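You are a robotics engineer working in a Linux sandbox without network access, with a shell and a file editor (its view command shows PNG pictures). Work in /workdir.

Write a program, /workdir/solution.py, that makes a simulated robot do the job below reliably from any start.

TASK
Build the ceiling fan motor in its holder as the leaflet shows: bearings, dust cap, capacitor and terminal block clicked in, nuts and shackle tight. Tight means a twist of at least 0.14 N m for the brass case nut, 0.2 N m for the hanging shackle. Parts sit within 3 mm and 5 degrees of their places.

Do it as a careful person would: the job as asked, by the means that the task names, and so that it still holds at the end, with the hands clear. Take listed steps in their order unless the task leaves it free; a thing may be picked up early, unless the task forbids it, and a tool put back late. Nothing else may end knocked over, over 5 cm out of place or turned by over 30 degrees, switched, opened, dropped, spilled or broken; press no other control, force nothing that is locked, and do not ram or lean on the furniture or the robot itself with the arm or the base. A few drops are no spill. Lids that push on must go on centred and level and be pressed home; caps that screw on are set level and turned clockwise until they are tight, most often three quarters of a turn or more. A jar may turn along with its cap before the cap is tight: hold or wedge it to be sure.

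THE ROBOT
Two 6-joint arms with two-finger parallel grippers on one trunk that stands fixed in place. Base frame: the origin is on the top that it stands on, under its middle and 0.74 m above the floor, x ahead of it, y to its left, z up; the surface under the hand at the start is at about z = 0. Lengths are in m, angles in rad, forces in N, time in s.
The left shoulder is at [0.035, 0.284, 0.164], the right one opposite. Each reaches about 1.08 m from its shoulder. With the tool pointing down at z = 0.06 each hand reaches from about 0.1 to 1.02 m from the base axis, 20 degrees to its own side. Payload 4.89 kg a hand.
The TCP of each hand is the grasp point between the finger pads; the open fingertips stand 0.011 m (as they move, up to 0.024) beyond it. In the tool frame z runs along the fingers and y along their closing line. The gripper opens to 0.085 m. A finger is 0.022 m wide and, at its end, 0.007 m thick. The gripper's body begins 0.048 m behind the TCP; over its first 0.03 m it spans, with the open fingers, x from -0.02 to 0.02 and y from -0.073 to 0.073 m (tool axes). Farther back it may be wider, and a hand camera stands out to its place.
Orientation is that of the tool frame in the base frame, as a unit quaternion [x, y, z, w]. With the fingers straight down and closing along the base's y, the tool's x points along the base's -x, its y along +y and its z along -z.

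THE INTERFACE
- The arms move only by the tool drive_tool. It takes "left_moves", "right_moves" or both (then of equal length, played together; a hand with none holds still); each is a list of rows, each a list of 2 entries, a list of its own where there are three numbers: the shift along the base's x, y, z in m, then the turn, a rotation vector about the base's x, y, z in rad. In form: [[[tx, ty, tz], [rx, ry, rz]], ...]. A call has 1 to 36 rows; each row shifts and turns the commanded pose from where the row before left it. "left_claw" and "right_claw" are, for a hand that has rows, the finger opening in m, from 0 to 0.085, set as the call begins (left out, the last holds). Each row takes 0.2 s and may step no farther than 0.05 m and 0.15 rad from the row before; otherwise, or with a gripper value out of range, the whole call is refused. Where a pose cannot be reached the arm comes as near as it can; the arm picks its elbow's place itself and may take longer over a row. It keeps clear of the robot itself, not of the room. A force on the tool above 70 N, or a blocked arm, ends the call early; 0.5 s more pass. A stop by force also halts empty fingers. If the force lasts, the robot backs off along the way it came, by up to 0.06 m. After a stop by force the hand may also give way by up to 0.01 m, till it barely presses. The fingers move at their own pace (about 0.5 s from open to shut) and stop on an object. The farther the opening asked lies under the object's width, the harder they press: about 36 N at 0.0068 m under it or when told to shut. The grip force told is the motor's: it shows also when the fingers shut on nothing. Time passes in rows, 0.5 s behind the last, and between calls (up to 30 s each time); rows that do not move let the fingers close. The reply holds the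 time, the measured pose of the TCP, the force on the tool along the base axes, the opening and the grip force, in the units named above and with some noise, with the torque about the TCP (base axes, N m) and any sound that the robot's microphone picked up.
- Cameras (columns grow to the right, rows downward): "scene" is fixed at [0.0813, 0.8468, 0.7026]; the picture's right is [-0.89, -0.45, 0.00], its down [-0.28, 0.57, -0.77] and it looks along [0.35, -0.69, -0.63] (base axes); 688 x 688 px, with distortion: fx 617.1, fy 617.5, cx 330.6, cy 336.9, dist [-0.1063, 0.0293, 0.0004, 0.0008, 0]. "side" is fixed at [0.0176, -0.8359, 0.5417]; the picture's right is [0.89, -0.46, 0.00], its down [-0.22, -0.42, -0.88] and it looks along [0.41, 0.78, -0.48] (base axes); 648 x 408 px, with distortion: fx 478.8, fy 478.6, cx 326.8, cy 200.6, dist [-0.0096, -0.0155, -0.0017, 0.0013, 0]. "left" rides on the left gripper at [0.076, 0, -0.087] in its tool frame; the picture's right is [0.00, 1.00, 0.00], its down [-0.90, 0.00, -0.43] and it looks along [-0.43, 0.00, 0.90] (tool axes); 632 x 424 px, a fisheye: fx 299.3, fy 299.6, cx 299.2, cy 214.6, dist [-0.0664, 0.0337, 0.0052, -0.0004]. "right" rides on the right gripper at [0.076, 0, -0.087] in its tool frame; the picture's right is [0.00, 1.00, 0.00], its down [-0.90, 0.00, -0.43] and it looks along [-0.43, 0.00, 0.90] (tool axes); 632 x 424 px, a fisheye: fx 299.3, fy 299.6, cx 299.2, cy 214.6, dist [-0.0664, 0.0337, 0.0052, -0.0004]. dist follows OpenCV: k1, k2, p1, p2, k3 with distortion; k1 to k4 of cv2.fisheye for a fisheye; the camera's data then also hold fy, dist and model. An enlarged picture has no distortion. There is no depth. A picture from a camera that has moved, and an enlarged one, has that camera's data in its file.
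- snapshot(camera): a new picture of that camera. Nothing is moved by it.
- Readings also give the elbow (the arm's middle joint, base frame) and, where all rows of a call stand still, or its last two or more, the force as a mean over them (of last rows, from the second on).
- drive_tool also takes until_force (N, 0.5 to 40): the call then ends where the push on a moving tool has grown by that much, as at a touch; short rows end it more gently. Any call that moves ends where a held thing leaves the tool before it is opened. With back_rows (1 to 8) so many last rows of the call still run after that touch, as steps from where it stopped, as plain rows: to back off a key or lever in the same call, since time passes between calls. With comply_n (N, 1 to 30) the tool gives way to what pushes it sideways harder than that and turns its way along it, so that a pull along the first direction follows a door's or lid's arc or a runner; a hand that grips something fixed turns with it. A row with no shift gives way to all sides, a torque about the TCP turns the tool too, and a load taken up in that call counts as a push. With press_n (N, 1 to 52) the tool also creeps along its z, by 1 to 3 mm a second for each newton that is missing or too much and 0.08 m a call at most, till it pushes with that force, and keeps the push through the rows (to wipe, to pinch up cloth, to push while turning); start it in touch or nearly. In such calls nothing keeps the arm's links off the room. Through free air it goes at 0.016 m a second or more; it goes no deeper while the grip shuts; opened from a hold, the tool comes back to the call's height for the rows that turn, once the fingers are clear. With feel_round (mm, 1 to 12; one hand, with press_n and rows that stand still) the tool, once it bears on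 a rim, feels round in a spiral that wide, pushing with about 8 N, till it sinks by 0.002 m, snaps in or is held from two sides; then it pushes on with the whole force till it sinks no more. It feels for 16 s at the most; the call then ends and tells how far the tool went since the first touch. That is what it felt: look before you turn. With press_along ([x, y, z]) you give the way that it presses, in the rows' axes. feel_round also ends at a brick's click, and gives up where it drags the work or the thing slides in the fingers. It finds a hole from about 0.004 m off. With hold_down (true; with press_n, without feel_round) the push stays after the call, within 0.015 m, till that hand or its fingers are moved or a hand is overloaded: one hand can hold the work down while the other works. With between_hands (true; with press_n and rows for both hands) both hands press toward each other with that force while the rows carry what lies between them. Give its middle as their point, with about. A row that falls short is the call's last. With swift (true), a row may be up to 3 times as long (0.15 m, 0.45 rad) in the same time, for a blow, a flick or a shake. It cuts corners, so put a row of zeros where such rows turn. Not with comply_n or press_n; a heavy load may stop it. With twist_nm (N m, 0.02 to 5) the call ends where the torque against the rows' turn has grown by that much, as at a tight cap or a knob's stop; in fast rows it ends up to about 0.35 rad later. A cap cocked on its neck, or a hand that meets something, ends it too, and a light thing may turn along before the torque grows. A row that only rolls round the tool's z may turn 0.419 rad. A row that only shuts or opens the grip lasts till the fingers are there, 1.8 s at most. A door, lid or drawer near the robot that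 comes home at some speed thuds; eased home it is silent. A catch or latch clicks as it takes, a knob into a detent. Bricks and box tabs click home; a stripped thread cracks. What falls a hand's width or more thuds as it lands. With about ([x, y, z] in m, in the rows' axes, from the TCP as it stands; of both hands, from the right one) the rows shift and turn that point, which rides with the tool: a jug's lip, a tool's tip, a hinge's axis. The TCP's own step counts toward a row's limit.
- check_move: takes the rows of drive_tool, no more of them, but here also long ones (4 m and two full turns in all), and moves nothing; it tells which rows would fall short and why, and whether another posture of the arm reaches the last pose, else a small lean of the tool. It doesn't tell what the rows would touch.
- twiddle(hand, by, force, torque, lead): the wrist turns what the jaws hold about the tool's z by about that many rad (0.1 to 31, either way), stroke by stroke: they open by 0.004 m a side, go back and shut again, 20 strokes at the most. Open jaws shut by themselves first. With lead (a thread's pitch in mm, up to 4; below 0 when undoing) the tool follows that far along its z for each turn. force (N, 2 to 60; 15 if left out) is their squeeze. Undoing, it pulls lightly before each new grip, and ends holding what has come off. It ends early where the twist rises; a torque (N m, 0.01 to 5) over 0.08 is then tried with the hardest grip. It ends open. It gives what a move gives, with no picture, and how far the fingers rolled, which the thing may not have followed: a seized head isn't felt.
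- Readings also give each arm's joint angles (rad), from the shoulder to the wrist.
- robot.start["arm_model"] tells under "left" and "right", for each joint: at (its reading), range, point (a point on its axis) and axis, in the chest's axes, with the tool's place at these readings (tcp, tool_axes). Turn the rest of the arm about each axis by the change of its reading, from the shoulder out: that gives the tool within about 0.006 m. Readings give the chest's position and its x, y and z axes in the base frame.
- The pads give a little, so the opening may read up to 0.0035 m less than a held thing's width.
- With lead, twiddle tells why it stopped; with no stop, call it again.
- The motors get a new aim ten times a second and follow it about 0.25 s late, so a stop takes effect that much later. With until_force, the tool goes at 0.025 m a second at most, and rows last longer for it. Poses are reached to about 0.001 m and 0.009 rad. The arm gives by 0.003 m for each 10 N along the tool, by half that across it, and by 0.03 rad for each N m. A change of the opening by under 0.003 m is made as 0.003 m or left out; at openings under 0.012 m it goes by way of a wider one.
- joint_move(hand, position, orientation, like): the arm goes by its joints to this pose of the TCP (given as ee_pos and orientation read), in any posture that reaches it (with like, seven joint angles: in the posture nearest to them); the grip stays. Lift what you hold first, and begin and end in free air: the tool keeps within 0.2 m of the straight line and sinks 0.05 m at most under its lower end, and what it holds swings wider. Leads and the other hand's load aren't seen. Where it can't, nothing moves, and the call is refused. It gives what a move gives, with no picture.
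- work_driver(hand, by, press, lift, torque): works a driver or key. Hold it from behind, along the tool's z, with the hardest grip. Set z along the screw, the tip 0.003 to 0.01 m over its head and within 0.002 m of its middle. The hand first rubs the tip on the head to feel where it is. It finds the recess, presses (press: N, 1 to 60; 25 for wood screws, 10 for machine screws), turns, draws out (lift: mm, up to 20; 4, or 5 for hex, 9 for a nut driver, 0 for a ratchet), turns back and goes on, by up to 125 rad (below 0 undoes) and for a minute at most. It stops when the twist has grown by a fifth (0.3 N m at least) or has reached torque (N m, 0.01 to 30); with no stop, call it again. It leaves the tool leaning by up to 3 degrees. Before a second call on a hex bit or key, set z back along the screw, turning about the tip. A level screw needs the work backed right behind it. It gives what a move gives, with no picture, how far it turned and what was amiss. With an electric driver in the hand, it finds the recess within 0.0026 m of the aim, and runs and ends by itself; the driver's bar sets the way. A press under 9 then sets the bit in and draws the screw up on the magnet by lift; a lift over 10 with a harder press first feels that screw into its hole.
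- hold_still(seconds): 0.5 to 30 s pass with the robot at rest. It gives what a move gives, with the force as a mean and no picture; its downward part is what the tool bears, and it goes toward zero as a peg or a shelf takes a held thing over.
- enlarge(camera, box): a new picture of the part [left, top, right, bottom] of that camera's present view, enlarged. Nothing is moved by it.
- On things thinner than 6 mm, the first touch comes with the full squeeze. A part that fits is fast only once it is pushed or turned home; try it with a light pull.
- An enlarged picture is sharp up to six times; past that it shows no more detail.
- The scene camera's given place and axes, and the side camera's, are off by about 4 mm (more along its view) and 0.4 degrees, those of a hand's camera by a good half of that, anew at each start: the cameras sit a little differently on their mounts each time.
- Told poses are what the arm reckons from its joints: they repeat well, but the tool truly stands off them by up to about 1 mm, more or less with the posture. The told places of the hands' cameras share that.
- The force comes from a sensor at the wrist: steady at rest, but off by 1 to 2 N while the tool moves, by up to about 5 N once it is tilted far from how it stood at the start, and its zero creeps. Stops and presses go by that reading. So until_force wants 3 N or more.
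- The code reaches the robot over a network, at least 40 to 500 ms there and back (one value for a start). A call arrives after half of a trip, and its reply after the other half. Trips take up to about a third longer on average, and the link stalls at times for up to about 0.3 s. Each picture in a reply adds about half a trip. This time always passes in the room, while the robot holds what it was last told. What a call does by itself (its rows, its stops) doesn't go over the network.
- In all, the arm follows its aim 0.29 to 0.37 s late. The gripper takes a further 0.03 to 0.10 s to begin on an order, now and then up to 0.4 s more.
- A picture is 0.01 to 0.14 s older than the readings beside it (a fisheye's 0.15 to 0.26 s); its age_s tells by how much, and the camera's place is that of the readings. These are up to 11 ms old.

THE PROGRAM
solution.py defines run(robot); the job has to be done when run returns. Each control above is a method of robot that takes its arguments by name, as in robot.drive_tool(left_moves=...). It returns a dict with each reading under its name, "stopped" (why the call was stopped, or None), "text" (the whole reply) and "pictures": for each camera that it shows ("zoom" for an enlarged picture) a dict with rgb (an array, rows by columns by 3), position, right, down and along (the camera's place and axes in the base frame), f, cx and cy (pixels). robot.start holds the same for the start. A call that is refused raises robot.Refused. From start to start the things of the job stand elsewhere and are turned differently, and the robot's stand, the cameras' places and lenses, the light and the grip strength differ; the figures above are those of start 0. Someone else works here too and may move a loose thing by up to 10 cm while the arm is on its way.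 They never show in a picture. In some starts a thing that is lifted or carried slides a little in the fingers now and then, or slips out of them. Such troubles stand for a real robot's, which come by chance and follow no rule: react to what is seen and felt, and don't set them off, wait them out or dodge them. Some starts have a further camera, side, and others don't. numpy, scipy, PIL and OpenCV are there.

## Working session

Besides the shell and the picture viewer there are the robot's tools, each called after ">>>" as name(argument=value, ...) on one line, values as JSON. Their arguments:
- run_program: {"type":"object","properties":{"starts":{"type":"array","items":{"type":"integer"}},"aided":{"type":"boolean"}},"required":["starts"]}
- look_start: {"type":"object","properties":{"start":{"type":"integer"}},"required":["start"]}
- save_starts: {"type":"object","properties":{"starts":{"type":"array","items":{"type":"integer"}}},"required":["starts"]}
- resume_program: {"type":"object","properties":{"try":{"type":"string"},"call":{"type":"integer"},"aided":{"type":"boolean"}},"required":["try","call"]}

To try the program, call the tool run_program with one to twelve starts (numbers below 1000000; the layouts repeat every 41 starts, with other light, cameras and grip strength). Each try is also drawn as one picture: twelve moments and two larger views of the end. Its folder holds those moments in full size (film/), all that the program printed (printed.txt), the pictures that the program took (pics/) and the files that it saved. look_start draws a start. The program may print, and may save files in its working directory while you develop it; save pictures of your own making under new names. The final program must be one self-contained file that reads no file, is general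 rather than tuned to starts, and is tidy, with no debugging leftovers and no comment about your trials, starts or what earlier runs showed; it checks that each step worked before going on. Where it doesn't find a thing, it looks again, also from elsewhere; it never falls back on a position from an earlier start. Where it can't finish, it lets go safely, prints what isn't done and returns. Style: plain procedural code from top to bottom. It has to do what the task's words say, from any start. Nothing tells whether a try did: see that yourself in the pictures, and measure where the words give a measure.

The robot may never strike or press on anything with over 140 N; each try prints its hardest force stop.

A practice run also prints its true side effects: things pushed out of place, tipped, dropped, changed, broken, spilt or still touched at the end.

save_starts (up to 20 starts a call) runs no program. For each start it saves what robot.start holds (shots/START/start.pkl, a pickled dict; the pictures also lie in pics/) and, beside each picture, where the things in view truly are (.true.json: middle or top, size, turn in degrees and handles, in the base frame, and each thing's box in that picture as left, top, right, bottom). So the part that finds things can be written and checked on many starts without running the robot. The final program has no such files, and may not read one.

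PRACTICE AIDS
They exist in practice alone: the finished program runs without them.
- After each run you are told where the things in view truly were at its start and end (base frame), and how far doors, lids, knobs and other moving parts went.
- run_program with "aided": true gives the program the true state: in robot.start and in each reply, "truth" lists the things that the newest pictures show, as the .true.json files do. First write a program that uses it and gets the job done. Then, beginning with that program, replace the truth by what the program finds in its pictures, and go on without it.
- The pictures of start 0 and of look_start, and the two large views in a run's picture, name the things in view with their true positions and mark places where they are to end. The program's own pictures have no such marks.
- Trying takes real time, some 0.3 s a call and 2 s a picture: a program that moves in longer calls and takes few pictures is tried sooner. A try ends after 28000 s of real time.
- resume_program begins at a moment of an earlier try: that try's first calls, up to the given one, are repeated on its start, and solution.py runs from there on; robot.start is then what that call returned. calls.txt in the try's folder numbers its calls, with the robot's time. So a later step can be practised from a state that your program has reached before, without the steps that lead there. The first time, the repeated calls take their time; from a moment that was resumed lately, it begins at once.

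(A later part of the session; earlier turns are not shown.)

>>> run_program(starts=[32,33,34,35,36,37,38,39,40,61,65,67])

```text
start 32: the program ran to its end; ended at 2113 s after 925 calls; force stops 0; side effects: none; picture: runs/056_start32/film.png
truly, at the start (base frame, m): bright rotor ring middle [0.532, 0.293, 0.01], turned -1.0 degrees; rewound stator middle [0.39, -0.255, 0.082], turned -95.0 degrees; brass spacer middle [0.2, -0.392, 0.007], turned -64.0 degrees; small copper-brown cover middle [0.375, 0.118, 0.019], turned -94.0 degrees; case washer middle [0.428, -0.364, 0.021], turned -92.0 degrees; case washer middle [0.427, -0.41, 0.021], turned -92.0 degrees; case washer middle [0.426, -0.456, 0.021], turned -92.0 degrees; blue carrier plate middle [0.191, 0.26, 0.014], turned 163.0 degrees; black rubber sleeve middle [0.285, -0.419, 0.014], turned -54.0 degrees; copper-brown canopy middle [0.138, 0.052, 0.034], turned -86.0 degrees; red-sealed bearing middle [0.157, -0.114, 0.005], turned 50.0 degrees; brass case nut middle [0.523, -0.311, 0.01], turned 115.0 degrees; brass case nut middle [0.19, -0.157, 0.01], turned -40.0 degrees; brass case nut middle [0.085, -0.2, 0.01], turned -68.0 degrees; blue-sealed bearing middle [0.104, -0.235, 0.006], turned -92.0 degrees; steel dust cap middle [0.275, -0.456, 0.006], turned -25.0 degrees
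truly, at the end (base frame, m): bright rotor ring middle [0.315, -0.07, 0.044], turned 41.0 degrees; rewound stator middle [0.314, -0.069, 0.099], turned 100.0 degrees; brass spacer middle [0.314, -0.07, 0.067], turned 103.0 degrees; small copper-brown cover middle [0.314, -0.069, 0.063], turned 149.0 degrees; case washer middle [0.277, -0.132, 0.05], turned -116.0 degrees; case washer middle [0.28, -0.006, 0.05], turned 127.0 degrees; case washer middle [0.388, -0.071, 0.05], turned 177.0 degrees; blue carrier plate middle [0.314, -0.069, 0.108], turned -21.0 degrees; black rubber sleeve middle [0.285, -0.418, 0.014], turned -59.0 degrees; copper-brown canopy middle [0.316, -0.07, 0.118], turned 136.0 degrees; red-sealed bearing middle [0.315, -0.07, 0.026], turned 70.0 degrees; brass case nut middle [0.277, -0.132, 0.065], turned -84.0 degrees; brass case nut middle [0.279, -0.006, 0.065], turned -159.0 degrees; brass case nut middle [0.388, -0.071, 0.065], turned 95.0 degrees; blue-sealed bearing middle [0.314, -0.069, 0.08], turned -115.0 degrees; steel dust cap middle [0.314, -0.069, 0.082], turned 75.0 degrees
The red bearing is fitted.
The rotor ring is fitted.
The stator is fitted.
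The spacer is fitted.
The cover is fitted.
The washer is fitted.
The washer is fitted.
The washer is fitted.
A step went wrong: the nut has been moved.
The nut is fitted, tight at 0.24 N m.
The nut is fitted, tight at 0.23 N m.
The nut is fitted, tight at 0.24 N m.
The blue bearing is fitted.
The dust cap is fitted.
The carrier plate is fitted.
The terminal block is fitted.
The capacitor is fitted.
The sleeve is fitted.
The canopy is fitted.
The shackle is fitted, tight at 0.29 N m.
The motor is built.

start 33: the program ran to its end; ended at 2860 s after 1032 calls; force stops 0; side effects: none; picture: runs/056_start33/film.png
truly, at the start (base frame, m): bright rotor ring middle [0.282, 0.41, 0.01], turned -95.0 degrees; rewound stator middle [0.378, -0.131, 0.082], turned -80.0 degrees; brass spacer middle [0.397, -0.379, 0.007], turned -145.0 degrees; small copper-brown cover middle [0.368, 0.244, 0.019], turned -91.0 degrees; case washer middle [0.393, -0.245, 0.021], turned -80.0 degrees; case washer middle [0.401, -0.29, 0.021], turned -80.0 degrees; case washer middle [0.408, -0.336, 0.021], turned -80.0 degrees; blue carrier plate middle [0.121, 0.007, 0.014], turned 89.0 degrees; black rubber sleeve middle [0.157, -0.166, 0.014], turned 93.0 degrees; copper-brown canopy middle [0.157, 0.195, 0.034], turned 71.0 degrees; red-sealed bearing middle [0.225, -0.273, 0.005], turned 10.0 degrees; brass case nut middle [0.278, -0.316, 0.01], turned -57.0 degrees; brass case nut middle [0.438, -0.25, 0.022], turned 6.0 degrees; brass case nut middle [0.252, -0.076, 0.01], turned 9.0 degrees; blue-sealed bearing middle [0.277, -0.213, 0.006], turned -38.0 degrees; steel dust cap middle [0.086, -0.257, 0.006], turned -75.0 degrees
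truly, at the end (base frame, m): bright rotor ring middle [0.314, 0.031, 0.044], turned -44.0 degrees; rewound stator middle [0.314, 0.031, 0.099], turned 55.0 degrees; brass spacer middle [0.314, 0.031, 0.067], turned -21.0 degrees; small copper-brown cover middle [0.314, 0.031, 0.063], turned -91.0 degrees; case washer middle [0.388, 0.03, 0.05], turned -177.0 degrees; case washer middle [0.279, 0.095, 0.05], turned -53.0 degrees; case washer middle [0.277, -0.031, 0.05], turned 50.0 degrees; blue carrier plate middle [0.314, 0.031, 0.108], turned 165.0 degrees; black rubber sleeve middle [0.157, -0.166, 0.014], turned 93.0 degrees; copper-brown canopy middle [0.157, 0.195, 0.034], turned 71.0 degrees; red-sealed bearing middle [0.314, 0.031, 0.026], turned 116.0 degrees; brass case nut middle [0.277, -0.032, 0.065], turned 171.0 degrees; brass case nut middle [0.387, 0.03, 0.065], turned 56.0 degrees; brass case nut middle [0.278, 0.095, 0.065], turned -70.0 degrees; blue-sealed bearing middle [0.314, 0.031, 0.08], turned -85.0 degrees; steel dust cap middle [0.314, 0.031, 0.083], turned -178.0 degrees
The red bearing is fitted.
A step went wrong: the left hand stopped on its way: stopped in row 4 (left hand): the held thing left the tool; the commanded pose is now the measured one.
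A step went wrong: the rotor ring has left the fingers.
A step went wrong: the rotor ring has left the fingers.
A step went wrong: the fingers have no room at the rotor ring.
A step went wrong: the left hand stopped on its way: stopped in row 9 (left hand): the held thing left the tool; the commanded pose is now the measured one.
A step went wrong: the left hand stopped on its way: stopped in row 3 (left hand): the held thing left the tool; the commanded pose is now the measured one.
The rotor ring is fitted.
The stator is fitted.
The spacer is fitted.
The cover is fitted.
The washer is fitted.
The washer is fitted.
The washer is fitted.
The nut is fitted, tight at 0.22 N m.
The nut is fitted, tight at 0.21 N m.
The nut is fitted, tight at 0.23 N m.
The blue bearing is fitted.
A step went wrong: the right hand stopped on its way: None.
A step went wrong: the right hand stopped on its way: None.
The dust cap is fitted.
The carrier plate is fitted.
A step went wrong: the fingers have no room at the terminal block.
A step went wrong: the fingers have no room at the terminal block.
A step went wrong: the fingers have no room at the terminal block.
A step went wrong: the fingers have no room at the terminal block.
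A step went wrong: the fingers have no room at the terminal block.
A step went wrong: the fingers have no room at the terminal block.
A step went wrong: the fingers have no room at the terminal block.
A step went wrong: the fingers have no room at the terminal block.
Stopped, because the fingers have no room at the terminal block. Not fitted: terminal block, capacitor, sleeve, canopy, shackle.

start 34: the program ran to its end; ended at 2425 s after 941 calls; force stops 0; side effects: none; picture: runs/056_start34/film.png
truly, at the start (base frame, m): bright rotor ring middle [0.545, 0.375, 0.01], turned 2.0 degrees; rewound stator middle [0.426, -0.194, 0.082], turned -103.0 degrees; brass spacer middle [0.477, -0.1, 0.007], turned 97.0 degrees; small copper-brown cover middle [0.418, 0.191, 0.019], turned -99.0 degrees; case washer middle [0.438, -0.309, 0.021], turned -90.0 degrees; case washer middle [0.438, -0.355, 0.021], turned -90.0 degrees; case washer middle [0.438, -0.401, 0.021], turned -90.0 degrees; blue carrier plate middle [0.216, 0.39, 0.014], turned -38.0 degrees; black rubber sleeve middle [0.226, -0.232, 0.014], turned -122.0 degrees; copper-brown canopy middle [0.152, 0.16, 0.034], turned 139.0 degrees; red-sealed bearing middle [0.58, -0.298, 0.005], turned -105.0 degrees; brass case nut middle [0.245, -0.31, 0.01], turned -73.0 degrees; brass case nut middle [0.251, -0.166, 0.01], turned 104.0 degrees; brass case nut middle [0.323, -0.301, 0.01], turned -123.0 degrees; blue-sealed bearing middle [0.628, -0.365, 0.006], turned -45.0 degrees; steel dust cap middle [0.466, -0.485, 0.006], turned -11.0 degrees
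truly, at the end (base frame, m): bright rotor ring middle [0.365, -0.02, 0.044], turned 1.0 degrees; rewound stator middle [0.366, -0.02, 0.099], turned 132.0 degrees; brass spacer middle [0.365, -0.02, 0.067], turned -28.0 degrees; small copper-brown cover middle [0.366, -0.02, 0.063], turned -91.0 degrees; case washer middle [0.439, -0.02, 0.05], turned 20.0 degrees; case washer middle [0.328, -0.081, 0.05], turned 63.0 degrees; case washer middle [0.33, 0.045, 0.05], turned -53.0 degrees; blue carrier plate middle [0.366, -0.02, 0.108], turned 175.0 degrees; black rubber sleeve middle [0.366, -0.02, 0.135], turned -27.0 degrees; copper-brown canopy middle [0.366, -0.02, 0.128], turned -56.0 degrees; red-sealed bearing middle [0.365, -0.019, 0.026], turned -64.0 degrees; brass case nut middle [0.327, -0.082, 0.065], turned 19.0 degrees; brass case nut middle [0.438, -0.021, 0.065], turned -4.0 degrees; brass case nut middle [0.33, 0.045, 0.065], turned -51.0 degrees; blue-sealed bearing middle [0.366, -0.02, 0.08], turned 69.0 degrees; steel dust cap middle [0.366, -0.02, 0.082], turned 26.0 degrees
A step went wrong: the red bearing has been moved.
The red bearing is fitted.
The rotor ring is fitted.
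The stator is fitted.
The spacer is fitted.
The cover is fitted.
The washer is fitted.
The washer is fitted.
The washer is fitted.
The nut is fitted, tight at 0.23 N m.
The nut is fitted, tight at 0.23 N m.
A step went wrong: the nut has left the fingers.
The nut is fitted, tight at 0.24 N m.
The blue bearing is fitted.
The dust cap is fitted.
The carrier plate is fitted.
The terminal block is fitted.
The capacitor is fitted.
The sleeve is fitted.
The canopy is fitted.
The shackle is fitted, tight at 0.28 N m.
The motor is built.

start 35: the program ran to its end; ended at 2499 s after 1072 calls; force stops 0; side effects: none; picture: runs/056_start35/film.png
truly, at the start (base frame, m): bright rotor ring middle [0.483, 0.309, 0.01], turned -87.0 degrees; rewound stator middle [0.644, -0.449, 0.078], turned 24.0 degrees; brass spacer middle [0.305, -0.286, 0.012], turned 68.0 degrees; small copper-brown cover middle [0.44, 0.08, 0.019], turned -90.0 degrees; case washer middle [0.421, -0.397, 0.021], turned -81.0 degrees; case washer middle [0.428, -0.443, 0.021], turned -81.0 degrees; case washer middle [0.435, -0.488, 0.021], turned -81.0 degrees; blue carrier plate middle [0.156, 0.227, 0.014], turned 16.0 degrees; black rubber sleeve middle [0.207, -0.285, 0.014], turned -115.0 degrees; copper-brown canopy middle [0.166, 0.061, 0.034], turned -39.0 degrees; red-sealed bearing middle [0.21, -0.144, 0.005], turned 145.0 degrees; brass case nut middle [0.251, -0.437, 0.01], turned 101.0 degrees; brass case nut middle [0.261, -0.37, 0.01], turned -15.0 degrees; brass case nut middle [0.381, -0.309, 0.01], turned 140.0 degrees; blue-sealed bearing middle [0.184, -0.563, 0.006], turned 94.0 degrees; steel dust cap middle [0.137, -0.303, 0.006], turned -108.0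 degrees
truly, at the end (base frame, m): bright rotor ring middle [0.366, -0.119, 0.044], turned -22.0 degrees; rewound stator middle [0.366, -0.119, 0.099], turned -70.0 degrees; brass spacer middle [0.366, -0.119, 0.067], turned -158.0 degrees; small copper-brown cover middle [0.366, -0.119, 0.063], turned -91.0 degrees; case washer middle [0.438, -0.12, 0.05], turned 6.0 degrees; case washer middle [0.328, -0.181, 0.05], turned -131.0 degrees; case washer middle [0.33, -0.056, 0.05], turned -38.0 degrees; blue carrier plate middle [0.366, -0.119, 0.108], turned -139.0 degrees; black rubber sleeve middle [0.365, -0.12, 0.135], turned 127.0 degrees; copper-brown canopy middle [0.365, -0.12, 0.128], turned 144.0 degrees; red-sealed bearing middle [0.365, -0.119, 0.026], turned 179.0 degrees; brass case nut middle [0.438, -0.12, 0.065], turned 80.0 degrees; brass case nut middle [0.328, -0.182, 0.065], turned 174.0 degrees; brass case nut middle [0.33, -0.055, 0.065], turned 126.0 degrees; steel dust cap middle [0.366, -0.119, 0.082], turned -131.0 degrees; white can capacitor middle [0.347, -0.135, 0.118], turned -159.0 degrees
The red bearing is fitted.
The rotor ring is fitted.
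The stator is fitted.
The spacer is fitted.
The cover is fitted.
The washer is fitted.
The washer is fitted.
The washer is fitted.
A step went wrong: the right hand stopped on its way: stopped in row 28 (right hand): the held thing left the tool; the commanded pose is now the measured one.
A step went wrong: the right hand stopped on its way: stopped in row 6 (right hand): the held thing left the tool; the commanded pose is now the measured one.
The nut is fitted, tight at 0.22 N m.
The nut is fitted, tight at 0.22 N m.
The nut is fitted, tight at 0.17 N m.
The blue bearing is fitted.
The dust cap is fitted.
The carrier plate is fitted.
The terminal block is fitted.
The capacitor is fitted.
The sleeve is fitted.
The canopy is fitted.
A step went wrong: the right hand stopped on its way: stopped in row 23 (right hand): the held thing left the tool; the commanded pose is now the measured one.
The shackle is fitted, tight at 0.28 N m.
The motor is built.

start 36: the program ran to its end; ended at 2583 s after 1026 calls; force stops 0; side effects: none; picture: runs/056_start36/film.png
truly, at the start (base frame, m): bright rotor ring middle [0.472, 0.372, 0.01], turned -86.0 degrees; rewound stator middle [0.181, -0.027, 0.078], turned 78.0 degrees; brass spacer middle [0.263, -0.307, 0.007], turned 7.0 degrees; small copper-brown cover middle [0.438, 0.145, 0.019], turned -89.0 degrees; case washer middle [0.438, -0.359, 0.021], turned -90.0 degrees; case washer middle [0.438, -0.405, 0.021], turned -90.0 degrees; case washer middle [0.438, -0.451, 0.021], turned -90.0 degrees; blue carrier plate middle [0.192, 0.222, 0.014], turned 177.0 degrees; black rubber sleeve middle [0.122, -0.293, 0.014], turned -155.0 degrees; copper-brown canopy middle [0.194, 0.096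, 0.034], turned -92.0 degrees; red-sealed bearing middle [0.19, -0.126, 0.005], turned 180.0 degrees; brass case nut middle [0.49, -0.181, 0.01], turned 136.0 degrees; brass case nut middle [0.357, -0.526, 0.014], turned -7.0 degrees; brass case nut middle [0.519, -0.458, 0.01], turned -9.0 degrees; blue-sealed bearing middle [0.322, -0.527, 0.006], turned 130.0 degrees; steel dust cap middle [0.162, -0.321, 0.006], turned 132.0 degrees
truly, at the end (base frame, m): bright rotor ring middle [0.365, -0.07, 0.044], turned 143.0 degrees; rewound stator middle [0.365, -0.07, 0.099], turned 154.0 degrees; brass spacer middle [0.365, -0.07, 0.067], turned -129.0 degrees; small copper-brown cover middle [0.365, -0.07, 0.063], turned -92.0 degrees; case washer middle [0.438, -0.071, 0.05], turned 8.0 degrees; case washer middle [0.33, -0.005, 0.05], turned -83.0 degrees; case washer middle [0.327, -0.132, 0.05], turned 56.0 degrees; blue carrier plate middle [0.365, -0.07, 0.108], turned -3.0 degrees; black rubber sleeve middle [0.365, -0.07, 0.135], turned -45.0 degrees; copper-brown canopy middle [0.365, -0.07, 0.128], turned 179.0 degrees; red-sealed bearing middle [0.365, -0.07, 0.026], turned 155.0 degrees; brass case nut middle [0.327, -0.132, 0.065], turned -95.0 degrees; brass case nut middle [0.438, -0.071, 0.065], turned -125.0 degrees; brass case nut middle [0.33, -0.006, 0.065], turned -167.0 degrees; blue-sealed bearing middle [0.365, -0.07, 0.08], turned 174.0 degrees; steel dust cap middle [0.365, -0.07, 0.082], turned 146.0 degrees
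The red bearing is fitted.
The rotor ring is fitted.
A step went wrong: the left hand stopped on its way: stopped in row 9 (left hand): the held thing left the tool; the commanded pose is now the measured one.
The stator is fitted.
The spacer is fitted.
The cover is fitted.
The washer is fitted.
The washer is fitted.
The washer is fitted.
A step went wrong: the nut has left the fingers.
The nut is fitted, tight at 0.23 N m.
The nut is fitted, tight at 0.23 N m.
The nut is fitted, tight at 0.23 N m.
The blue bearing is fitted.
The dust cap is fitted.
The carrier plate is fitted.
The terminal block is fitted.
The capacitor is fitted.
The sleeve is fitted.
The canopy is fitted.
The shackle is fitted, tight at 0.28 N m.
The motor is built.

start 37: the program ran to its end; ended at 2475 s after 1117 calls; force stops 0; side effects: none; picture: runs/056_start37/film.png
truly, at the start (base frame, m): bright rotor ring middle [0.626, 0.441, 0.01], turned 147.0 degrees; rewound stator middle [0.447, -0.159, 0.082], turned -93.0 degrees; brass spacer middle [0.47, 0.057, 0.007], turned 95.0 degrees; small copper-brown cover middle [0.436, 0.218, 0.019], turned -92.0 degrees; case washer middle [0.438, -0.259, 0.021], turned -90.0 degrees; case washer middle [0.438, -0.305, 0.021], turned -90.0 degrees; case washer middle [0.438, -0.351, 0.021], turned -90.0 degrees; blue carrier plate middle [0.288, 0.281, 0.014], turned -88.0 degrees; black rubber sleeve middle [0.535, -0.361, 0.014], turned -128.0 degrees; copper-brown canopy middle [0.154, 0.071, 0.034], turned 51.0 degrees; red-sealed bearing middle [0.18, -0.256, 0.005], turned -168.0 degrees; brass case nut middle [0.528, -0.238, 0.01], turned 17.0 degrees; brass case nut middle [0.302, -0.309, 0.022], turned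 -179.0 degrees; brass case nut middle [0.286, -0.188, 0.01], turned 0.0 degrees; blue-sealed bearing middle [0.078, -0.204, 0.006], turned 16.0 degrees; steel dust cap middle [0.311, -0.286, 0.006], turned -61.0 degrees
truly, at the end (base frame, m): bright rotor ring middle [0.365, 0.031, 0.044], turned 26.0 degrees; rewound stator middle [0.365, 0.031, 0.099], turned -143.0 degrees; brass spacer middle [0.365, 0.031, 0.067], turned 24.0 degrees; small copper-brown cover middle [0.365, 0.031, 0.063], turned 29.0 degrees; case washer middle [0.33, 0.095, 0.05], turned -64.0 degrees; case washer middle [0.327, -0.032, 0.05], turned 63.0 degrees; case washer middle [0.438, 0.029, 0.05], turned -2.0 degrees; blue carrier plate middle [0.366, 0.03, 0.108], turned -154.0 degrees; black rubber sleeve middle [0.366, 0.03, 0.135], turned -34.0 degrees; copper-brown canopy middle [0.366, 0.03, 0.128], turned -153.0 degrees; red-sealed bearing middle [0.365, 0.031, 0.026], turned -88.0 degrees; brass case nut middle [0.327, -0.032, 0.065], turned 8.0 degrees; brass case nut middle [0.438, 0.029, 0.065], turned -2.0 degrees; brass case nut middle [0.33, 0.095, 0.065], turned -89.0 degrees; blue-sealed bearing middle [0.365, 0.031, 0.08], turned 17.0 degrees; steel dust cap middle [0.365, 0.031, 0.082], turned -61.0 degrees
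The red bearing is fitted.
The rotor ring is fitted.
The stator is fitted.
The spacer is fitted.
The cover is fitted.
The washer is fitted.
The washer is fitted.
The washer is fitted.
A step went wrong: the fingers missed the nut.
The nut is fitted, tight at 0.18 N m.
The nut is fitted, tight at 0.20 N m.
The nut is fitted, tight at 0.20 N m.
The blue bearing is fitted.
The dust cap is fitted.
The carrier plate is fitted.
The terminal block is fitted.
The capacitor is fitted.
The sleeve is fitted.
The canopy is fitted.
The shackle is fitted, tight at 0.30 N m.
The motor is built.

start 38: the program ran to its end; ended at 2401 s after 935 calls; force stops 0; side effects: none; picture: runs/056_start38/film.png
truly, at the start (base frame, m): bright rotor ring middle [0.49, 0.375, 0.01], turned -121.0 degrees; rewound stator middle [0.107, -0.157, 0.078], turned 79.0 degrees; brass spacer middle [0.508, -0.453, 0.007], turned 99.0 degrees; small copper-brown cover middle [0.385, 0.143, 0.019], turned -90.0 degrees; case washer middle [0.402, -0.352, 0.021], turned -96.0 degrees; case washer middle [0.397, -0.398, 0.021], turned -96.0 degrees; case washer middle [0.393, -0.443, 0.021], turned -96.0 degrees; blue carrier plate middle [0.091, 0.141, 0.014], turned -49.0 degrees; black rubber sleeve middle [0.239, -0.404, 0.014], turned 1.0 degrees; copper-brown canopy middle [0.152, -0.001, 0.034], turned -100.0 degrees; red-sealed bearing middle [0.437, -0.112, 0.005], turned -4.0 degrees; brass case nut middle [0.39, -0.487, 0.01], turned 144.0 degrees; brass case nut middle [0.282, -0.301, 0.01], turned 132.0 degrees; brass case nut middle [0.342, -0.338, 0.022], turned 96.0 degrees; blue-sealed bearing middle [0.228, -0.517, 0.006], turned -178.0 degrees; steel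 dust cap middle [0.206, -0.248, 0.006], turned -89.0 degrees
truly, at the end (base frame, m): bright rotor ring middle [0.316, -0.07, 0.044], turned -53.0 degrees; rewound stator middle [0.316, -0.071, 0.099], turned 134.0 degrees; brass spacer middle [0.316, -0.071, 0.067], turned 58.0 degrees; small copper-brown cover middle [0.316, -0.07, 0.063], turned 149.0 degrees; case washer middle [0.389, -0.071, 0.05], turned 179.0 degrees; case washer middle [0.279, -0.133, 0.05], turned 64.0 degrees; case washer middle [0.28, -0.007, 0.05], turned -61.0 degrees; blue carrier plate middle [0.316, -0.071, 0.108], turned 130.0 degrees; black rubber sleeve middle [0.316, -0.071, 0.135], turned -57.0 degrees; copper-brown canopy middle [0.316, -0.071, 0.128], turned 107.0 degrees; red-sealed bearing middle [0.316, -0.071, 0.026], turned 39.0 degrees; brass case nut middle [0.389, -0.072, 0.065], turned -52.0 degrees; brass case nut middle [0.279, -0.134, 0.065], turned -114.0 degrees; brass case nut middle [0.28, -0.007, 0.065], turned 117.0 degrees; blue-sealed bearing middle [0.316, -0.071, 0.08], turned -125.0 degrees; steel dust cap middle [0.316, -0.07, 0.083], turned -90.0 degrees
The red bearing is fitted.
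The rotor ring is fitted.
The stator is fitted.
The spacer is fitted.
The cover is fitted.
The washer is fitted.
The washer is fitted.
The washer is fitted.
The nut is fitted, tight at 0.23 N m.
The nut is fitted, tight at 0.23 N m.
The nut is fitted, tight at 0.23 N m.
The blue bearing is fitted.
The dust cap is fitted.
The carrier plate is fitted.
The terminal block is fitted.
The capacitor is fitted.
The sleeve is fitted.
The canopy is fitted.
The shackle is fitted, tight at 0.28 N m.
The motor is built.

start 39: the program ran to its end; ended at 2308 s after 1000 calls; force stops 0; side effects: none; picture: runs/056_start39/film.png
truly, at the start (base frame, m): bright rotor ring middle [0.472, 0.373, 0.01], turned 91.0 degrees; rewound stator middle [0.426, -0.19, 0.082], turned -90.0 degrees; brass spacer middle [0.344, -0.162, 0.007], turned -36.0 degrees; small copper-brown cover middle [0.431, 0.198, 0.019], turned -95.0 degrees; case washer middle [0.397, -0.351, 0.021], turned -70.0 degrees; case washer middle [0.412, -0.394, 0.021], turned -70.0 degrees; case washer middle [0.428, -0.437, 0.021], turned -70.0 degrees; blue carrier plate middle [0.17, 0.271, 0.014], turned 89.0 degrees; black rubber sleeve middle [0.277, -0.332, 0.014], turned -89.0 degrees; copper-brown canopy middle [0.212, 0.137, 0.034], turned -148.0 degrees; red-sealed bearing middle [0.252, -0.141, 0.005], turned 8.0 degrees; brass case nut middle [0.55, -0.436, 0.01], turned 59.0 degrees; brass case nut middle [0.436, -0.311, 0.022], turned -60.0 degrees; brass case nut middle [0.495, -0.388, 0.01], turned -36.0 degrees; blue-sealed bearing middle [0.163, -0.032, 0.006], turned 15.0 degrees; steel dust cap middle [0.265, -0.234, 0.006], turned -124.0 degrees
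truly, at the end (base frame, m): bright rotor ring middle [0.366, -0.02, 0.044], turned 127.0 degrees; rewound stator middle [0.366, -0.02, 0.099], turned -180.0 degrees; brass spacer middle [0.366, -0.02, 0.067], turned -126.0 degrees; small copper-brown cover middle [0.366, -0.02, 0.063], turned 149.0 degrees; case washer middle [0.327, -0.081, 0.05], turned 51.0 degrees; case washer middle [0.33, 0.045, 0.05], turned 126.0 degrees; case washer middle [0.438, -0.021, 0.05], turned -8.0 degrees; blue carrier plate middle [0.366, -0.02, 0.108], turned -107.0 degrees; black rubber sleeve middle [0.366, -0.02, 0.135], turned -157.0 degrees; copper-brown canopy middle [0.366, -0.021, 0.128], turned 127.0 degrees; red-sealed bearing middle [0.365, -0.02, 0.026], turned 138.0 degrees; brass case nut middle [0.327, -0.082, 0.065], turned -86.0 degrees; brass case nut middle [0.438, -0.021, 0.065], turned 143.0 degrees; brass case nut middle [0.33, 0.044, 0.065], turned 102.0 degrees; blue-sealed bearing middle [0.366, -0.02, 0.08], turned -14.0 degrees; steel dust cap middle [0.366, -0.02, 0.082], turned -131.0 degrees
A step went wrong: the red bearing has been moved.
The red bearing is fitted.
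The rotor ring is fitted.
The stator is fitted.
The spacer is fitted.
The cover is fitted.
The washer is fitted.
The washer is fitted.
The washer is fitted.
The nut is fitted, tight at 0.20 N m.
The nut is fitted, tight at 0.20 N m.
The nut is fitted, tight at 0.19 N m.
The blue bearing is fitted.
The dust cap is fitted.
The carrier plate is fitted.
The terminal block is fitted.
The capacitor is fitted.
The sleeve is fitted.
The canopy is fitted.
The shackle is fitted, tight at 0.28 N m.
The motor is built.

start 40: the program ran to its end; ended at 2189 s after 974 calls; force stops 0; side effects: none; picture: runs/056_start40/film.png
truly, at the start (base frame, m): bright rotor ring middle [0.629, 0.327, 0.01], turned 92.0 degrees; rewound stator middle [0.457, -0.197, 0.082], turned -93.0 degrees; brass spacer middle [0.209, -0.123, 0.007], turned 81.0 degrees; small copper-brown cover middle [0.416, 0.203, 0.019], turned -85.0 degrees; case washer middle [0.434, -0.341, 0.021], turned -93.0 degrees; case washer middle [0.432, -0.387, 0.021], turned -93.0 degrees; case washer middle [0.43, -0.433, 0.021], turned -93.0 degrees; blue carrier plate middle [0.186, 0.254, 0.014], turned -12.0 degrees; black rubber sleeve middle [0.326, -0.465, 0.014], turned 7.0 degrees; copper-brown canopy middle [0.149, 0.087, 0.034], turned 114.0 degrees; red-sealed bearing middle [0.236, -0.06, 0.005], turned -1.0 degrees; brass case nut middle [0.422, -0.526, 0.01], turned 87.0 degrees; brass case nut middle [0.333, -0.314, 0.01], turned -174.0 degrees; brass case nut middle [0.328, -0.397, 0.01], turned 131.0 degrees; blue-sealed bearing middle [0.126, -0.059, 0.006], turned -68.0 degrees; steel dust cap middle [0.613, -0.345, 0.006], turned -13.0 degrees
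truly, at the end (base frame, m): bright rotor ring middle [0.366, -0.019, 0.044], turned 132.0 degrees; rewound stator middle [0.366, -0.019, 0.099], turned -167.0 degrees; brass spacer middle [0.366, -0.019, 0.067], turned -125.0 degrees; small copper-brown cover middle [0.365, -0.019, 0.063], turned -91.0 degrees; case washer middle [0.328, -0.081, 0.05], turned -115.0 degrees; case washer middle [0.33, 0.045, 0.05], turned -58.0 degrees; case washer middle [0.439, -0.02, 0.05], turned -175.0 degrees; blue carrier plate middle [0.366, -0.019, 0.108], turned 143.0 degrees; black rubber sleeve middle [0.366, -0.019, 0.135], turned -83.0 degrees; copper-brown canopy middle [0.366, -0.019, 0.128], turned -86.0 degrees; red-sealed bearing middle [0.365, -0.019, 0.026], turned 44.0 degrees; brass case nut middle [0.328, -0.082, 0.065], turned 151.0 degrees; brass case nut middle [0.438, -0.02, 0.065], turned 100.0 degrees; brass case nut middle [0.33, 0.045, 0.065], turned -174.0 degrees; blue-sealed bearing middle [0.365, -0.019, 0.08], turned -24.0 degrees; steel dust cap middle [0.365, -0.019, 0.082], turned 115.0 degrees
The red bearing is fitted.
The rotor ring is fitted.
The stator is fitted.
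The spacer is fitted.
The cover is fitted.
The washer is fitted.
The washer is fitted.
The washer is fitted.
The nut is fitted, tight at 0.17 N m.
The nut is fitted, tight at 0.19 N m.
The nut is fitted, tight at 0.19 N m.
The blue bearing is fitted.
The dust cap is fitted.
The carrier plate is fitted.
The terminal block is fitted.
A step went wrong: the left hand stopped on its way: stopped in row 13 (left hand): the held thing left the tool; the commanded pose is now the measured one.
The capacitor is fitted.
The sleeve is fitted.
The canopy is fitted.
The shackle is fitted, tight at 0.30 N m.
The motor is built.

start 61: the program ran to its end; ended at 2384 s after 964 calls; force stops 0; side effects: none; picture: runs/056_start61/film.png
truly, at the start (base frame, m): bright rotor ring middle [0.531, 0.452, 0.01], turned -58.0 degrees; rewound stator middle [0.087, -0.124, 0.078], turned -1.0 degrees; brass spacer middle [0.449, 0.058, 0.007], turned -3.0 degrees; small copper-brown cover middle [0.39, 0.23, 0.019], turned -90.0 degrees; case washer middle [0.398, -0.27, 0.021], turned -90.0 degrees; case washer middle [0.398, -0.316, 0.021], turned -90.0 degrees; case washer middle [0.398, -0.362, 0.021], turned -90.0 degrees; blue carrier plate middle [0.071, 0.218, 0.014], turned -125.0 degrees; black rubber sleeve middle [0.349, -0.424, 0.014], turned 156.0 degrees; copper-brown canopy middle [0.231, 0.201, 0.034], turned -130.0 degrees; red-sealed bearing middle [0.279, -0.215, 0.005], turned 11.0 degrees; brass case nut middle [0.211, 0.03, 0.01], turned -64.0 degrees; brass case nut middle [0.536, -0.263, 0.021], turned 31.0 degrees; brass case nut middle [0.22, -0.381, 0.01], turned 120.0 degrees; blue-sealed bearing middle [0.529, -0.247,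 0.006], turned 101.0 degrees; steel dust cap middle [0.203, -0.281, 0.006], turned -79.0 degrees
truly, at the end (base frame, m): bright rotor ring middle [0.315, 0.029, 0.044], turned -7.0 degrees; rewound stator middle [0.315, 0.03, 0.099], turned 98.0 degrees; brass spacer middle [0.314, 0.029, 0.067], turned -22.0 degrees; small copper-brown cover middle [0.314, 0.03, 0.063], turned -91.0 degrees; case washer middle [0.277, -0.033, 0.05], turned -129.0 degrees; case washer middle [0.279, 0.094, 0.05], turned 127.0 degrees; case washer middle [0.388, 0.028, 0.05], turned -165.0 degrees; blue carrier plate middle [0.315, 0.029, 0.108], turned 57.0 degrees; black rubber sleeve middle [0.315, 0.029, 0.135], turned -18.0 degrees; copper-brown canopy middle [0.315, 0.029, 0.128], turned 101.0 degrees; red-sealed bearing middle [0.315, 0.029, 0.026], turned 138.0 degrees; brass case nut middle [0.388, 0.028, 0.065], turned -69.0 degrees; brass case nut middle [0.277, -0.033, 0.065], turned -38.0 degrees; brass case nut middle [0.279, 0.093, 0.065], turned 121.0 degrees; blue-sealed bearing middle [0.314, 0.03, 0.08], turned -64.0 degrees; steel dust cap middle [0.314, 0.03, 0.082], turned 169.0 degrees
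The red bearing is fitted.
The rotor ring is fitted.
The stator is fitted.
The spacer is fitted.
A step went wrong: the cover has been moved.
The cover is fitted.
The washer is fitted.
The washer is fitted.
The washer is fitted.
The nut is fitted, tight at 0.23 N m.
The nut is fitted, tight at 0.24 N m.
The nut is fitted, tight at 0.25 N m.
The blue bearing is fitted.
The dust cap is fitted.
The carrier plate is fitted.
The terminal block is fitted.
The capacitor is fitted.
The sleeve is fitted.
The canopy is fitted.
The shackle is fitted, tight at 0.31 N m.
The motor is built.

start 65: the program ran to its end; ended at 2475 s after 1041 calls; force stops 0; side effects: none; picture: runs/056_start65/film.png
truly, at the start (base frame, m): bright rotor ring middle [0.5, 0.419, 0.01], turned 81.0 degrees; rewound stator middle [0.391, -0.213, 0.082], turned -86.0 degrees; brass spacer middle [0.429, -0.46, 0.007], turned 29.0 degrees; small copper-brown cover middle [0.41, 0.229, 0.019], turned -88.0 degrees; case washer middle [0.438, -0.309, 0.021], turned -90.0 degrees; case washer middle [0.438, -0.355, 0.021], turned -90.0 degrees; case washer middle [0.438, -0.401, 0.021], turned -90.0 degrees; blue carrier plate middle [0.175, 0.229, 0.014], turned 90.0 degrees; black rubber sleeve middle [0.342, -0.328, 0.009], turned -97.0 degrees; copper-brown canopy middle [0.146, -0.022, 0.034], turned -12.0 degrees; red-sealed bearing middle [0.559, -0.312, 0.005], turned -81.0 degrees; brass case nut middle [0.396, -0.398, 0.022], turned -143.0 degrees; brass case nut middle [0.549, -0.375, 0.01], turned 2.0 degrees; brass case nut middle [0.247, -0.424, 0.01], turned -178.0 degrees; blue-sealed bearing middle [0.117, -0.229, 0.006], turned -87.0 degrees; steel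 dust cap middle [0.272, -0.166, 0.006], turned 12.0 degrees
truly, at the end (base frame, m): bright rotor ring middle [0.366, -0.019, 0.044], turned -49.0 degrees; rewound stator middle [0.366, -0.02, 0.099], turned -163.0 degrees; brass spacer middle [0.366, -0.019, 0.067], turned 14.0 degrees; small copper-brown cover middle [0.365, -0.02, 0.063], turned 29.0 degrees; case washer middle [0.329, -0.082, 0.05], turned -123.0 degrees; case washer middle [0.439, -0.02, 0.05], turned -9.0 degrees; case washer middle [0.331, 0.044, 0.05], turned -84.0 degrees; blue carrier plate middle [0.366, -0.02, 0.108], turned -114.0 degrees; black rubber sleeve middle [0.365, -0.02, 0.135], turned 119.0 degrees; copper-brown canopy middle [0.366, -0.02, 0.128], turned -162.0 degrees; red-sealed bearing middle [0.366, -0.019, 0.026], turned -139.0 degrees; brass case nut middle [0.329, -0.082, 0.065], turned -108.0 degrees; brass case nut middle [0.439, -0.02, 0.065], turned 7.0 degrees; brass case nut middle [0.33, 0.044, 0.065], turned -164.0 degrees; blue-sealed bearing middle [0.365, -0.02, 0.08], turned -148.0 degrees; steel dust cap middle [0.366, -0.019, 0.083], turned 76.0 degrees
The red bearing is fitted.
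The rotor ring is fitted.
The stator is fitted.
The spacer is fitted.
The cover is fitted.
The washer is fitted.
The washer is fitted.
The washer is fitted.
The nut is fitted, tight at 0.20 N m.
The nut is fitted, tight at 0.22 N m.
The nut is fitted, tight at 0.20 N m.
The blue bearing is fitted.
The dust cap is fitted.
The carrier plate is fitted.
The terminal block is fitted.
The capacitor is fitted.
The sleeve is fitted.
The canopy is fitted.
The shackle is fitted, tight at 0.32 N m.
The motor is built.

start 67: the program ran to its end; ended at 2253 s after 974 calls; force stops 0; side effects: none; picture: runs/056_start67/film.png
truly, at the start (base frame, m): bright rotor ring middle [0.559, 0.154, 0.01], turned 21.0 degrees; rewound stator middle [0.403, -0.393, 0.082], turned -73.0 degrees; brass spacer middle [0.399, -0.696, 0.007], turned 59.0 degrees; small copper-brown cover middle [0.379, -0.025, 0.019], turned -90.0 degrees; case washer middle [0.421, -0.502, 0.021], turned -86.0 degrees; case washer middle [0.424, -0.548, 0.021], turned -86.0 degrees; case washer middle [0.427, -0.594, 0.021], turned -86.0 degrees; blue carrier plate middle [0.185, 0.03, 0.014], turned 43.0 degrees; black rubber sleeve middle [0.484, -0.266, 0.014], turned 90.0 degrees; copper-brown canopy middle [0.119, -0.132, 0.034], turned -135.0 degrees; red-sealed bearing middle [0.161, -0.265, 0.005], turned 72.0 degrees; brass case nut middle [0.351, -0.698, 0.01], turned -143.0 degrees; brass case nut middle [0.182, -0.304, 0.01], turned 167.0 degrees; brass case nut middle [0.346, -0.659, 0.01], turned 178.0 degrees; blue-sealed bearing middle [0.559, -0.558, 0.006], turned 158.0 degrees; steel dust cap middle [0.272, -0.355, 0.006], turned -16.0 degrees
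truly, at the end (base frame, m): bright rotor ring middle [0.364, -0.219, 0.044], turned 51.0 degrees; rewound stator middle [0.365, -0.219, 0.099], turned 149.0 degrees; brass spacer middle [0.364, -0.219, 0.067], turned -35.0 degrees; small copper-brown cover middle [0.364, -0.219, 0.063], turned 29.0 degrees; case washer middle [0.437, -0.22, 0.05], turned -175.0 degrees; case washer middle [0.33, -0.155, 0.05], turned 127.0 degrees; case washer middle [0.328, -0.282, 0.05], turned 55.0 degrees; blue carrier plate middle [0.365, -0.219, 0.108], turned -72.0 degrees; black rubber sleeve middle [0.365, -0.219, 0.135], turned 89.0 degrees; copper-brown canopy middle [0.365, -0.219, 0.128], turned 82.0 degrees; red-sealed bearing middle [0.365, -0.219, 0.026], turned 5.0 degrees; brass case nut middle [0.438, -0.22, 0.065], turned 173.0 degrees; brass case nut middle [0.329, -0.155, 0.065], turned 173.0 degrees; brass case nut middle [0.327, -0.282, 0.065], turned -85.0 degrees; blue-sealed bearing middle [0.364, -0.219, 0.08], turned 37.0 degrees; steel dust cap middle [0.364, -0.219, 0.082], turned 50.0 degrees
The red bearing is fitted.
The rotor ring is fitted.
The stator is fitted.
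The spacer is fitted.
The cover is fitted.
The washer is fitted.
The washer is fitted.
The washer is fitted.
The nut is fitted, tight at 0.20 N m.
The nut is fitted, tight at 0.23 N m.
The nut is fitted, tight at 0.22 N m.
The blue bearing is fitted.
The dust cap is fitted.
The carrier plate is fitted.
The terminal block is fitted.
The capacitor is fitted.
The sleeve is fitted.
The canopy is fitted.
The shackle is fitted, tight at 0.28 N m.
The motor is built.
```

```bash
cd /workdir; n=$(grep -n "checkpoint capacitor real" runs/056_start32/log.txt | head -1 | cut -d: -f1); sed -n "$n,\$p" runs/056_start32/log.txt | cut -c1-250 | head -42
```

```text
[764 1764s] == checkpoint capacitor real 2024s cpu 100s
[769 1775s] inspect sleeve -> sleeve p179 0.77 [284.1, -417.6, 13.5] moved 0.4 tilt 0.0 
[769 1775s] located sleeve 179 0.77 [284.1, -417.6, 13.5] 0.0
[769 1775s] plan ['right', 0, 40] 1.11 -30.0
[773 1780s] sight shaft p181 0.82 [-0.2, 0.5, 0.3] [0.1, 0.2, 0.1]
[775 1785s] hover sleeve p183 [0.86 0.86] here [0.4, 0.1, 0.2] [0.0, -0.0, 0.0] best [0.4, 0.1, 0.2]
[778 1792s] sleeve 1.2 18.3 1.7
[780 1795s]    drive_tool {'right_claw': 0.0172} -> ['stopped in row 4 (right hand): the held thing left the tool; the commanded pose is now the measured one'] [291.4, -416.7, 34.5] F [-0.5, 0.1, -0.6] M [0.0, 0.1, 0.02] w 0.018
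[780 1795s] sleeve 1.6 18.0 1.2
[782 1798s]    drive_tool {'right_claw': 0.016800000000000002} -> ['stopped in row 4 (right hand): the held thing left the tool; the commanded pose is now the measured one'] [291.5, -416.6, 34.7] F [-0.4, 0.3, -1.1] M [-0.02, 0.15, 0.02] w 0.018
[782 1798s] sleeve 2.0 18.0 0.7
[782 1798s] gripped [-0.4, -0.5, 0.3] width 18.0 18.8 0.7 [-0.4  0.3 -1.1]
[785 1804s] in hand p184 0.16 (0.25, 2, [-0.3, -1.0, -0.2], [0.0, 0.0, 0.0]) (0.56, 11, [-8.6, 1.1, 5.9], [0.3, 4.8, 0.2])
[787 1812s] slid to 119.5 [-0.9 -0.3 -0.7]
[787 1812s] == checkpoint sleeve_in real 2057s cpu 101s
[793 1818s] sight sleeve p185 0.55 [0.3, 0.4, -0.4] [0.4, -0.7, -0.0]
[793 1818s] == checkpoint sleeve real 2063s cpu 101s
[797 1823s] inspect canopy -> canopy p187 0.66 [136.9, 52.4, 34.0] moved 1.3 tilt 0.0 
[797 1823s] located canopy 187 0.66 [136.9, 52.4, 34.0] 0.0
[797 1823s] plan ['right', 0, 30] 1.17 45.0
[801 1828s] sight shaft p189 0.81 [0.1, -0.3, -0.1] [-0.2, -0.2, 0.0]
[803 1832s] hover canopy p191 [0.7 0.7] here [0.0, 0.4, 0.1] [0.1, 0.2, 0.0] best [0.1, 0.4, 0.1]
[805 1837s] gripped [0.1, -0.4, -0.2] width 29.3 29.6 42.2 [-0.4 -0.2  0.8]
[808 1842s] in hand p192 0.57 (0.67, 97, [0.1, 0.5, -0.4], [-0.0, 0.4, -0.0]) (0.7, 104, [0.5, 0.5, -1.4], [-0.1, 0.2, -0.0])
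[811 1854s] slid to 92.4 [ 0.5  0.  -2.1]
[811 1854s] == checkpoint canopy_in real 2100s cpu 103s
[817 1860s] sight canopy p193 0.56 [0.1, 0.3, -1.0] [0.6, -0.2, 0.2]
[817 1860s] == checkpoint canopy real 2108s cpu 103s
[821 1866s] inspect shackle -> shackle p195 0.58 [252.6, -262.8, 13.3] moved 0.9 tilt 90.0 
[821 1866s] located shackle 195 0.58 [252.6, -262.8, 13.3] 90.0
[821 1866s] move shackle ['right', 0, 110] 4.2 [575.0, -412.6, 13.3]
[823 1873s] hover shackle p197 [0.63 0.62] here [-0.4, 0.2, -0.1] [-0.0, -0.0, -0.0] best [-0.4, 0.2, -0.1]
[825 1878s] gripped [-0.3, 0.0, 0.2] width 32.8 32.4 42.1 [-0.3  0.7 -0.4]
[828 1884s] in hand p198 0.45 (0.52, 52, [-0.1, 0.4, -0.1], [-0.1, -0.0, 0.1]) (0.58, 59, [-0.6, 0.7, 0.1], [-0.3, -1.6, -0.3])
[830 1889s] set down 0.3
[836 1897s] inspect shackle -> shackle p199 0.62 [575.0, -439.1, 13.3] moved 0.9 tilt 90.0 
[836 1897s] located shackle 199 0.62 [575.0, -439.1, 13.3] 90.0
[836 1897s] move shackle ['right', 0, 60] 0.98 [575.0, -425.0, 0.0]
[838 1904s] hover shackle p201 [0.47 0.47] here [0.2, -1.3, -0.0] [0.1, 0.0, -0.2] best [0.3, -1.5, 0.0]
[840 1909s] gripped [0.5, -0.3, 0.3] width 32.8 32.4 41.6 [-2.1 -0.9  1.3]
[843 1918s] in hand p202 0.61 (0.53, 61, [0.2, 0.3, 0.1], [0.0, 0.0, 0.1]) (0.58, 68, [0.2, 0.1, 0.7], [-0.0, 3.1, 0.4])
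[845 1923s] set down 1.6
```

```bash
cd /workdir && n=$(grep -n "checkpoint carrier real" runs/056_start33/log.txt | head -1 | cut -d: -f1); sed -n "$n,\$p" runs/056_start33/log.txt | cut -c1-220 | head -24; grep -n "on its way: None" -B5 -A2 runs/056_start33/log.txt | cut -c1-200
```

```text
[980 2738s] == checkpoint carrier real 2887s cpu 200s
[984 2747s] inspect terminal block -> terminal block p250 0.75 [160.5, -384.6, 8.5] moved 1.5 tilt 0.0 
[984 2747s] located terminal block 250 0.75 [160.5, -384.6, 8.5] 0.0
[984 2747s] drag terminal block inf right 0.0 [160.2, -384.7, 16.7] [-0.0, -35.0, 0.0]
[984 2747s] TROUBLE the fingers have no room at the terminal block 
[984 2747s] == checkpoint recovered real 2895s cpu 202s
[988 2754s] inspect terminal block -> terminal block p252 0.72 [160.3, -384.7, 8.5] moved 0.2 tilt 0.0 
[988 2754s] located terminal block 252 0.72 [160.3, -384.7, 8.5] 0.0
[988 2754s] drag terminal block inf right 0.0 [160.0, -384.8, 16.7] [-0.0, -35.0, 0.0]
[988 2754s] TROUBLE the fingers have no room at the terminal block 
[988 2754s] == checkpoint recovered real 2903s cpu 205s
[992 2761s] inspect terminal block -> terminal block p254 0.75 [160.4, -384.9, 8.5] moved 0.2 tilt 0.0 
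[992 2761s] located terminal block 254 0.75 [160.4, -384.9, 8.5] 0.0
[992 2761s] drag terminal block inf right 0.0 [160.1, -384.9, 16.7] [-0.0, -35.0, 0.0]
[992 2761s] TROUBLE the fingers have no room at the terminal block 
[992 2761s] == checkpoint recovered real 2910s cpu 206s
[996 2768s] inspect terminal block -> terminal block p256 0.75 [160.4, -384.7, 8.5] moved 0.1 tilt 0.0 
[996 2768s] located terminal block 256 0.75 [160.4, -384.7, 8.5] 0.0
[996 2768s] drag terminal block inf right 0.0 [160.1, -384.8, 16.7] [-0.0, -35.0, 0.0]
[996 2768s] TROUBLE the fingers have no room at the terminal block 
[996 2768s] == checkpoint recovered real 2916s cpu 208s
[1014 2813s] things [('canopy', 0.8, [154.9, 194.4, 35.3]), ('capacitor', 0.85, [246.1, 260.0, 12.9]), ('sleeve', 0.71, [155.7, -166.5, 13.4]), ('terminal block', 0.69, [160.3, -386.1, 8.7]), ('shackle', 0.5, [142.5, -24
[1018 2828s] inspect terminal block -> terminal block p266 0.76 [160.5, -385.1, 8.4] moved 1.1 tilt 0.0 
[1018 2828s] located terminal block 266 0.76 [160.5, -385.1, 8.4] 0.0
422-[880 2398s] inspect dust cap -> dust cap p220 0.84 [85.6, -257.0, 6.0] moved 1.0 tilt 0.0 
423-[880 2398s] located dust cap 220 0.84 [85.6, -257.0, 6.0] 0.0
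424-[884 2405s] inspect shackle -> shackle p222 0.58 [143.3, -249.2, 13.3] moved 2.4 tilt 90.0 
425-[884 2405s] plan ['right', 0, 60] 1.89 -105.0
426-[888 2414s] sight shaft p224 0.75 [0.0, -0.2, -1.2] [-0.2, -0.3, -0.0]
427:[891 2436s] TROUBLE the right hand stopped on its way: None 
428-[891 2436s] == checkpoint recovered real 2644s cpu 182s
429-[898 2469s] inspect dust cap -> dust cap p226 0.86 [85.7, -256.9, 6.0] moved 0.2 tilt 0.0 
430-[898 2469s] located dust cap 226 0.86 [85.7, -256.9, 6.0] 0.0
431-[902 2475s] inspect shackle -> shackle p228 0.57 [143.6, -248.7, 13.3] moved 0.6 tilt 90.0 
432-[902 2475s] plan ['right', 0, 60] 2.89 -105.0
433-[906 2484s] sight shaft p230 0.74 [-0.2, -0.0, -0.9] [-0.2, -0.2, -0.1]
434:[909 2511s] TROUBLE the right hand stopped on its way: None 
435-[909 2511s] == checkpoint recovered real 2691s cpu 188s
436-[914 2525s] inspect dust cap -> dust cap p232 0.86 [85.5, -257.0, 6.0] moved 0.2 tilt 0.0 
```

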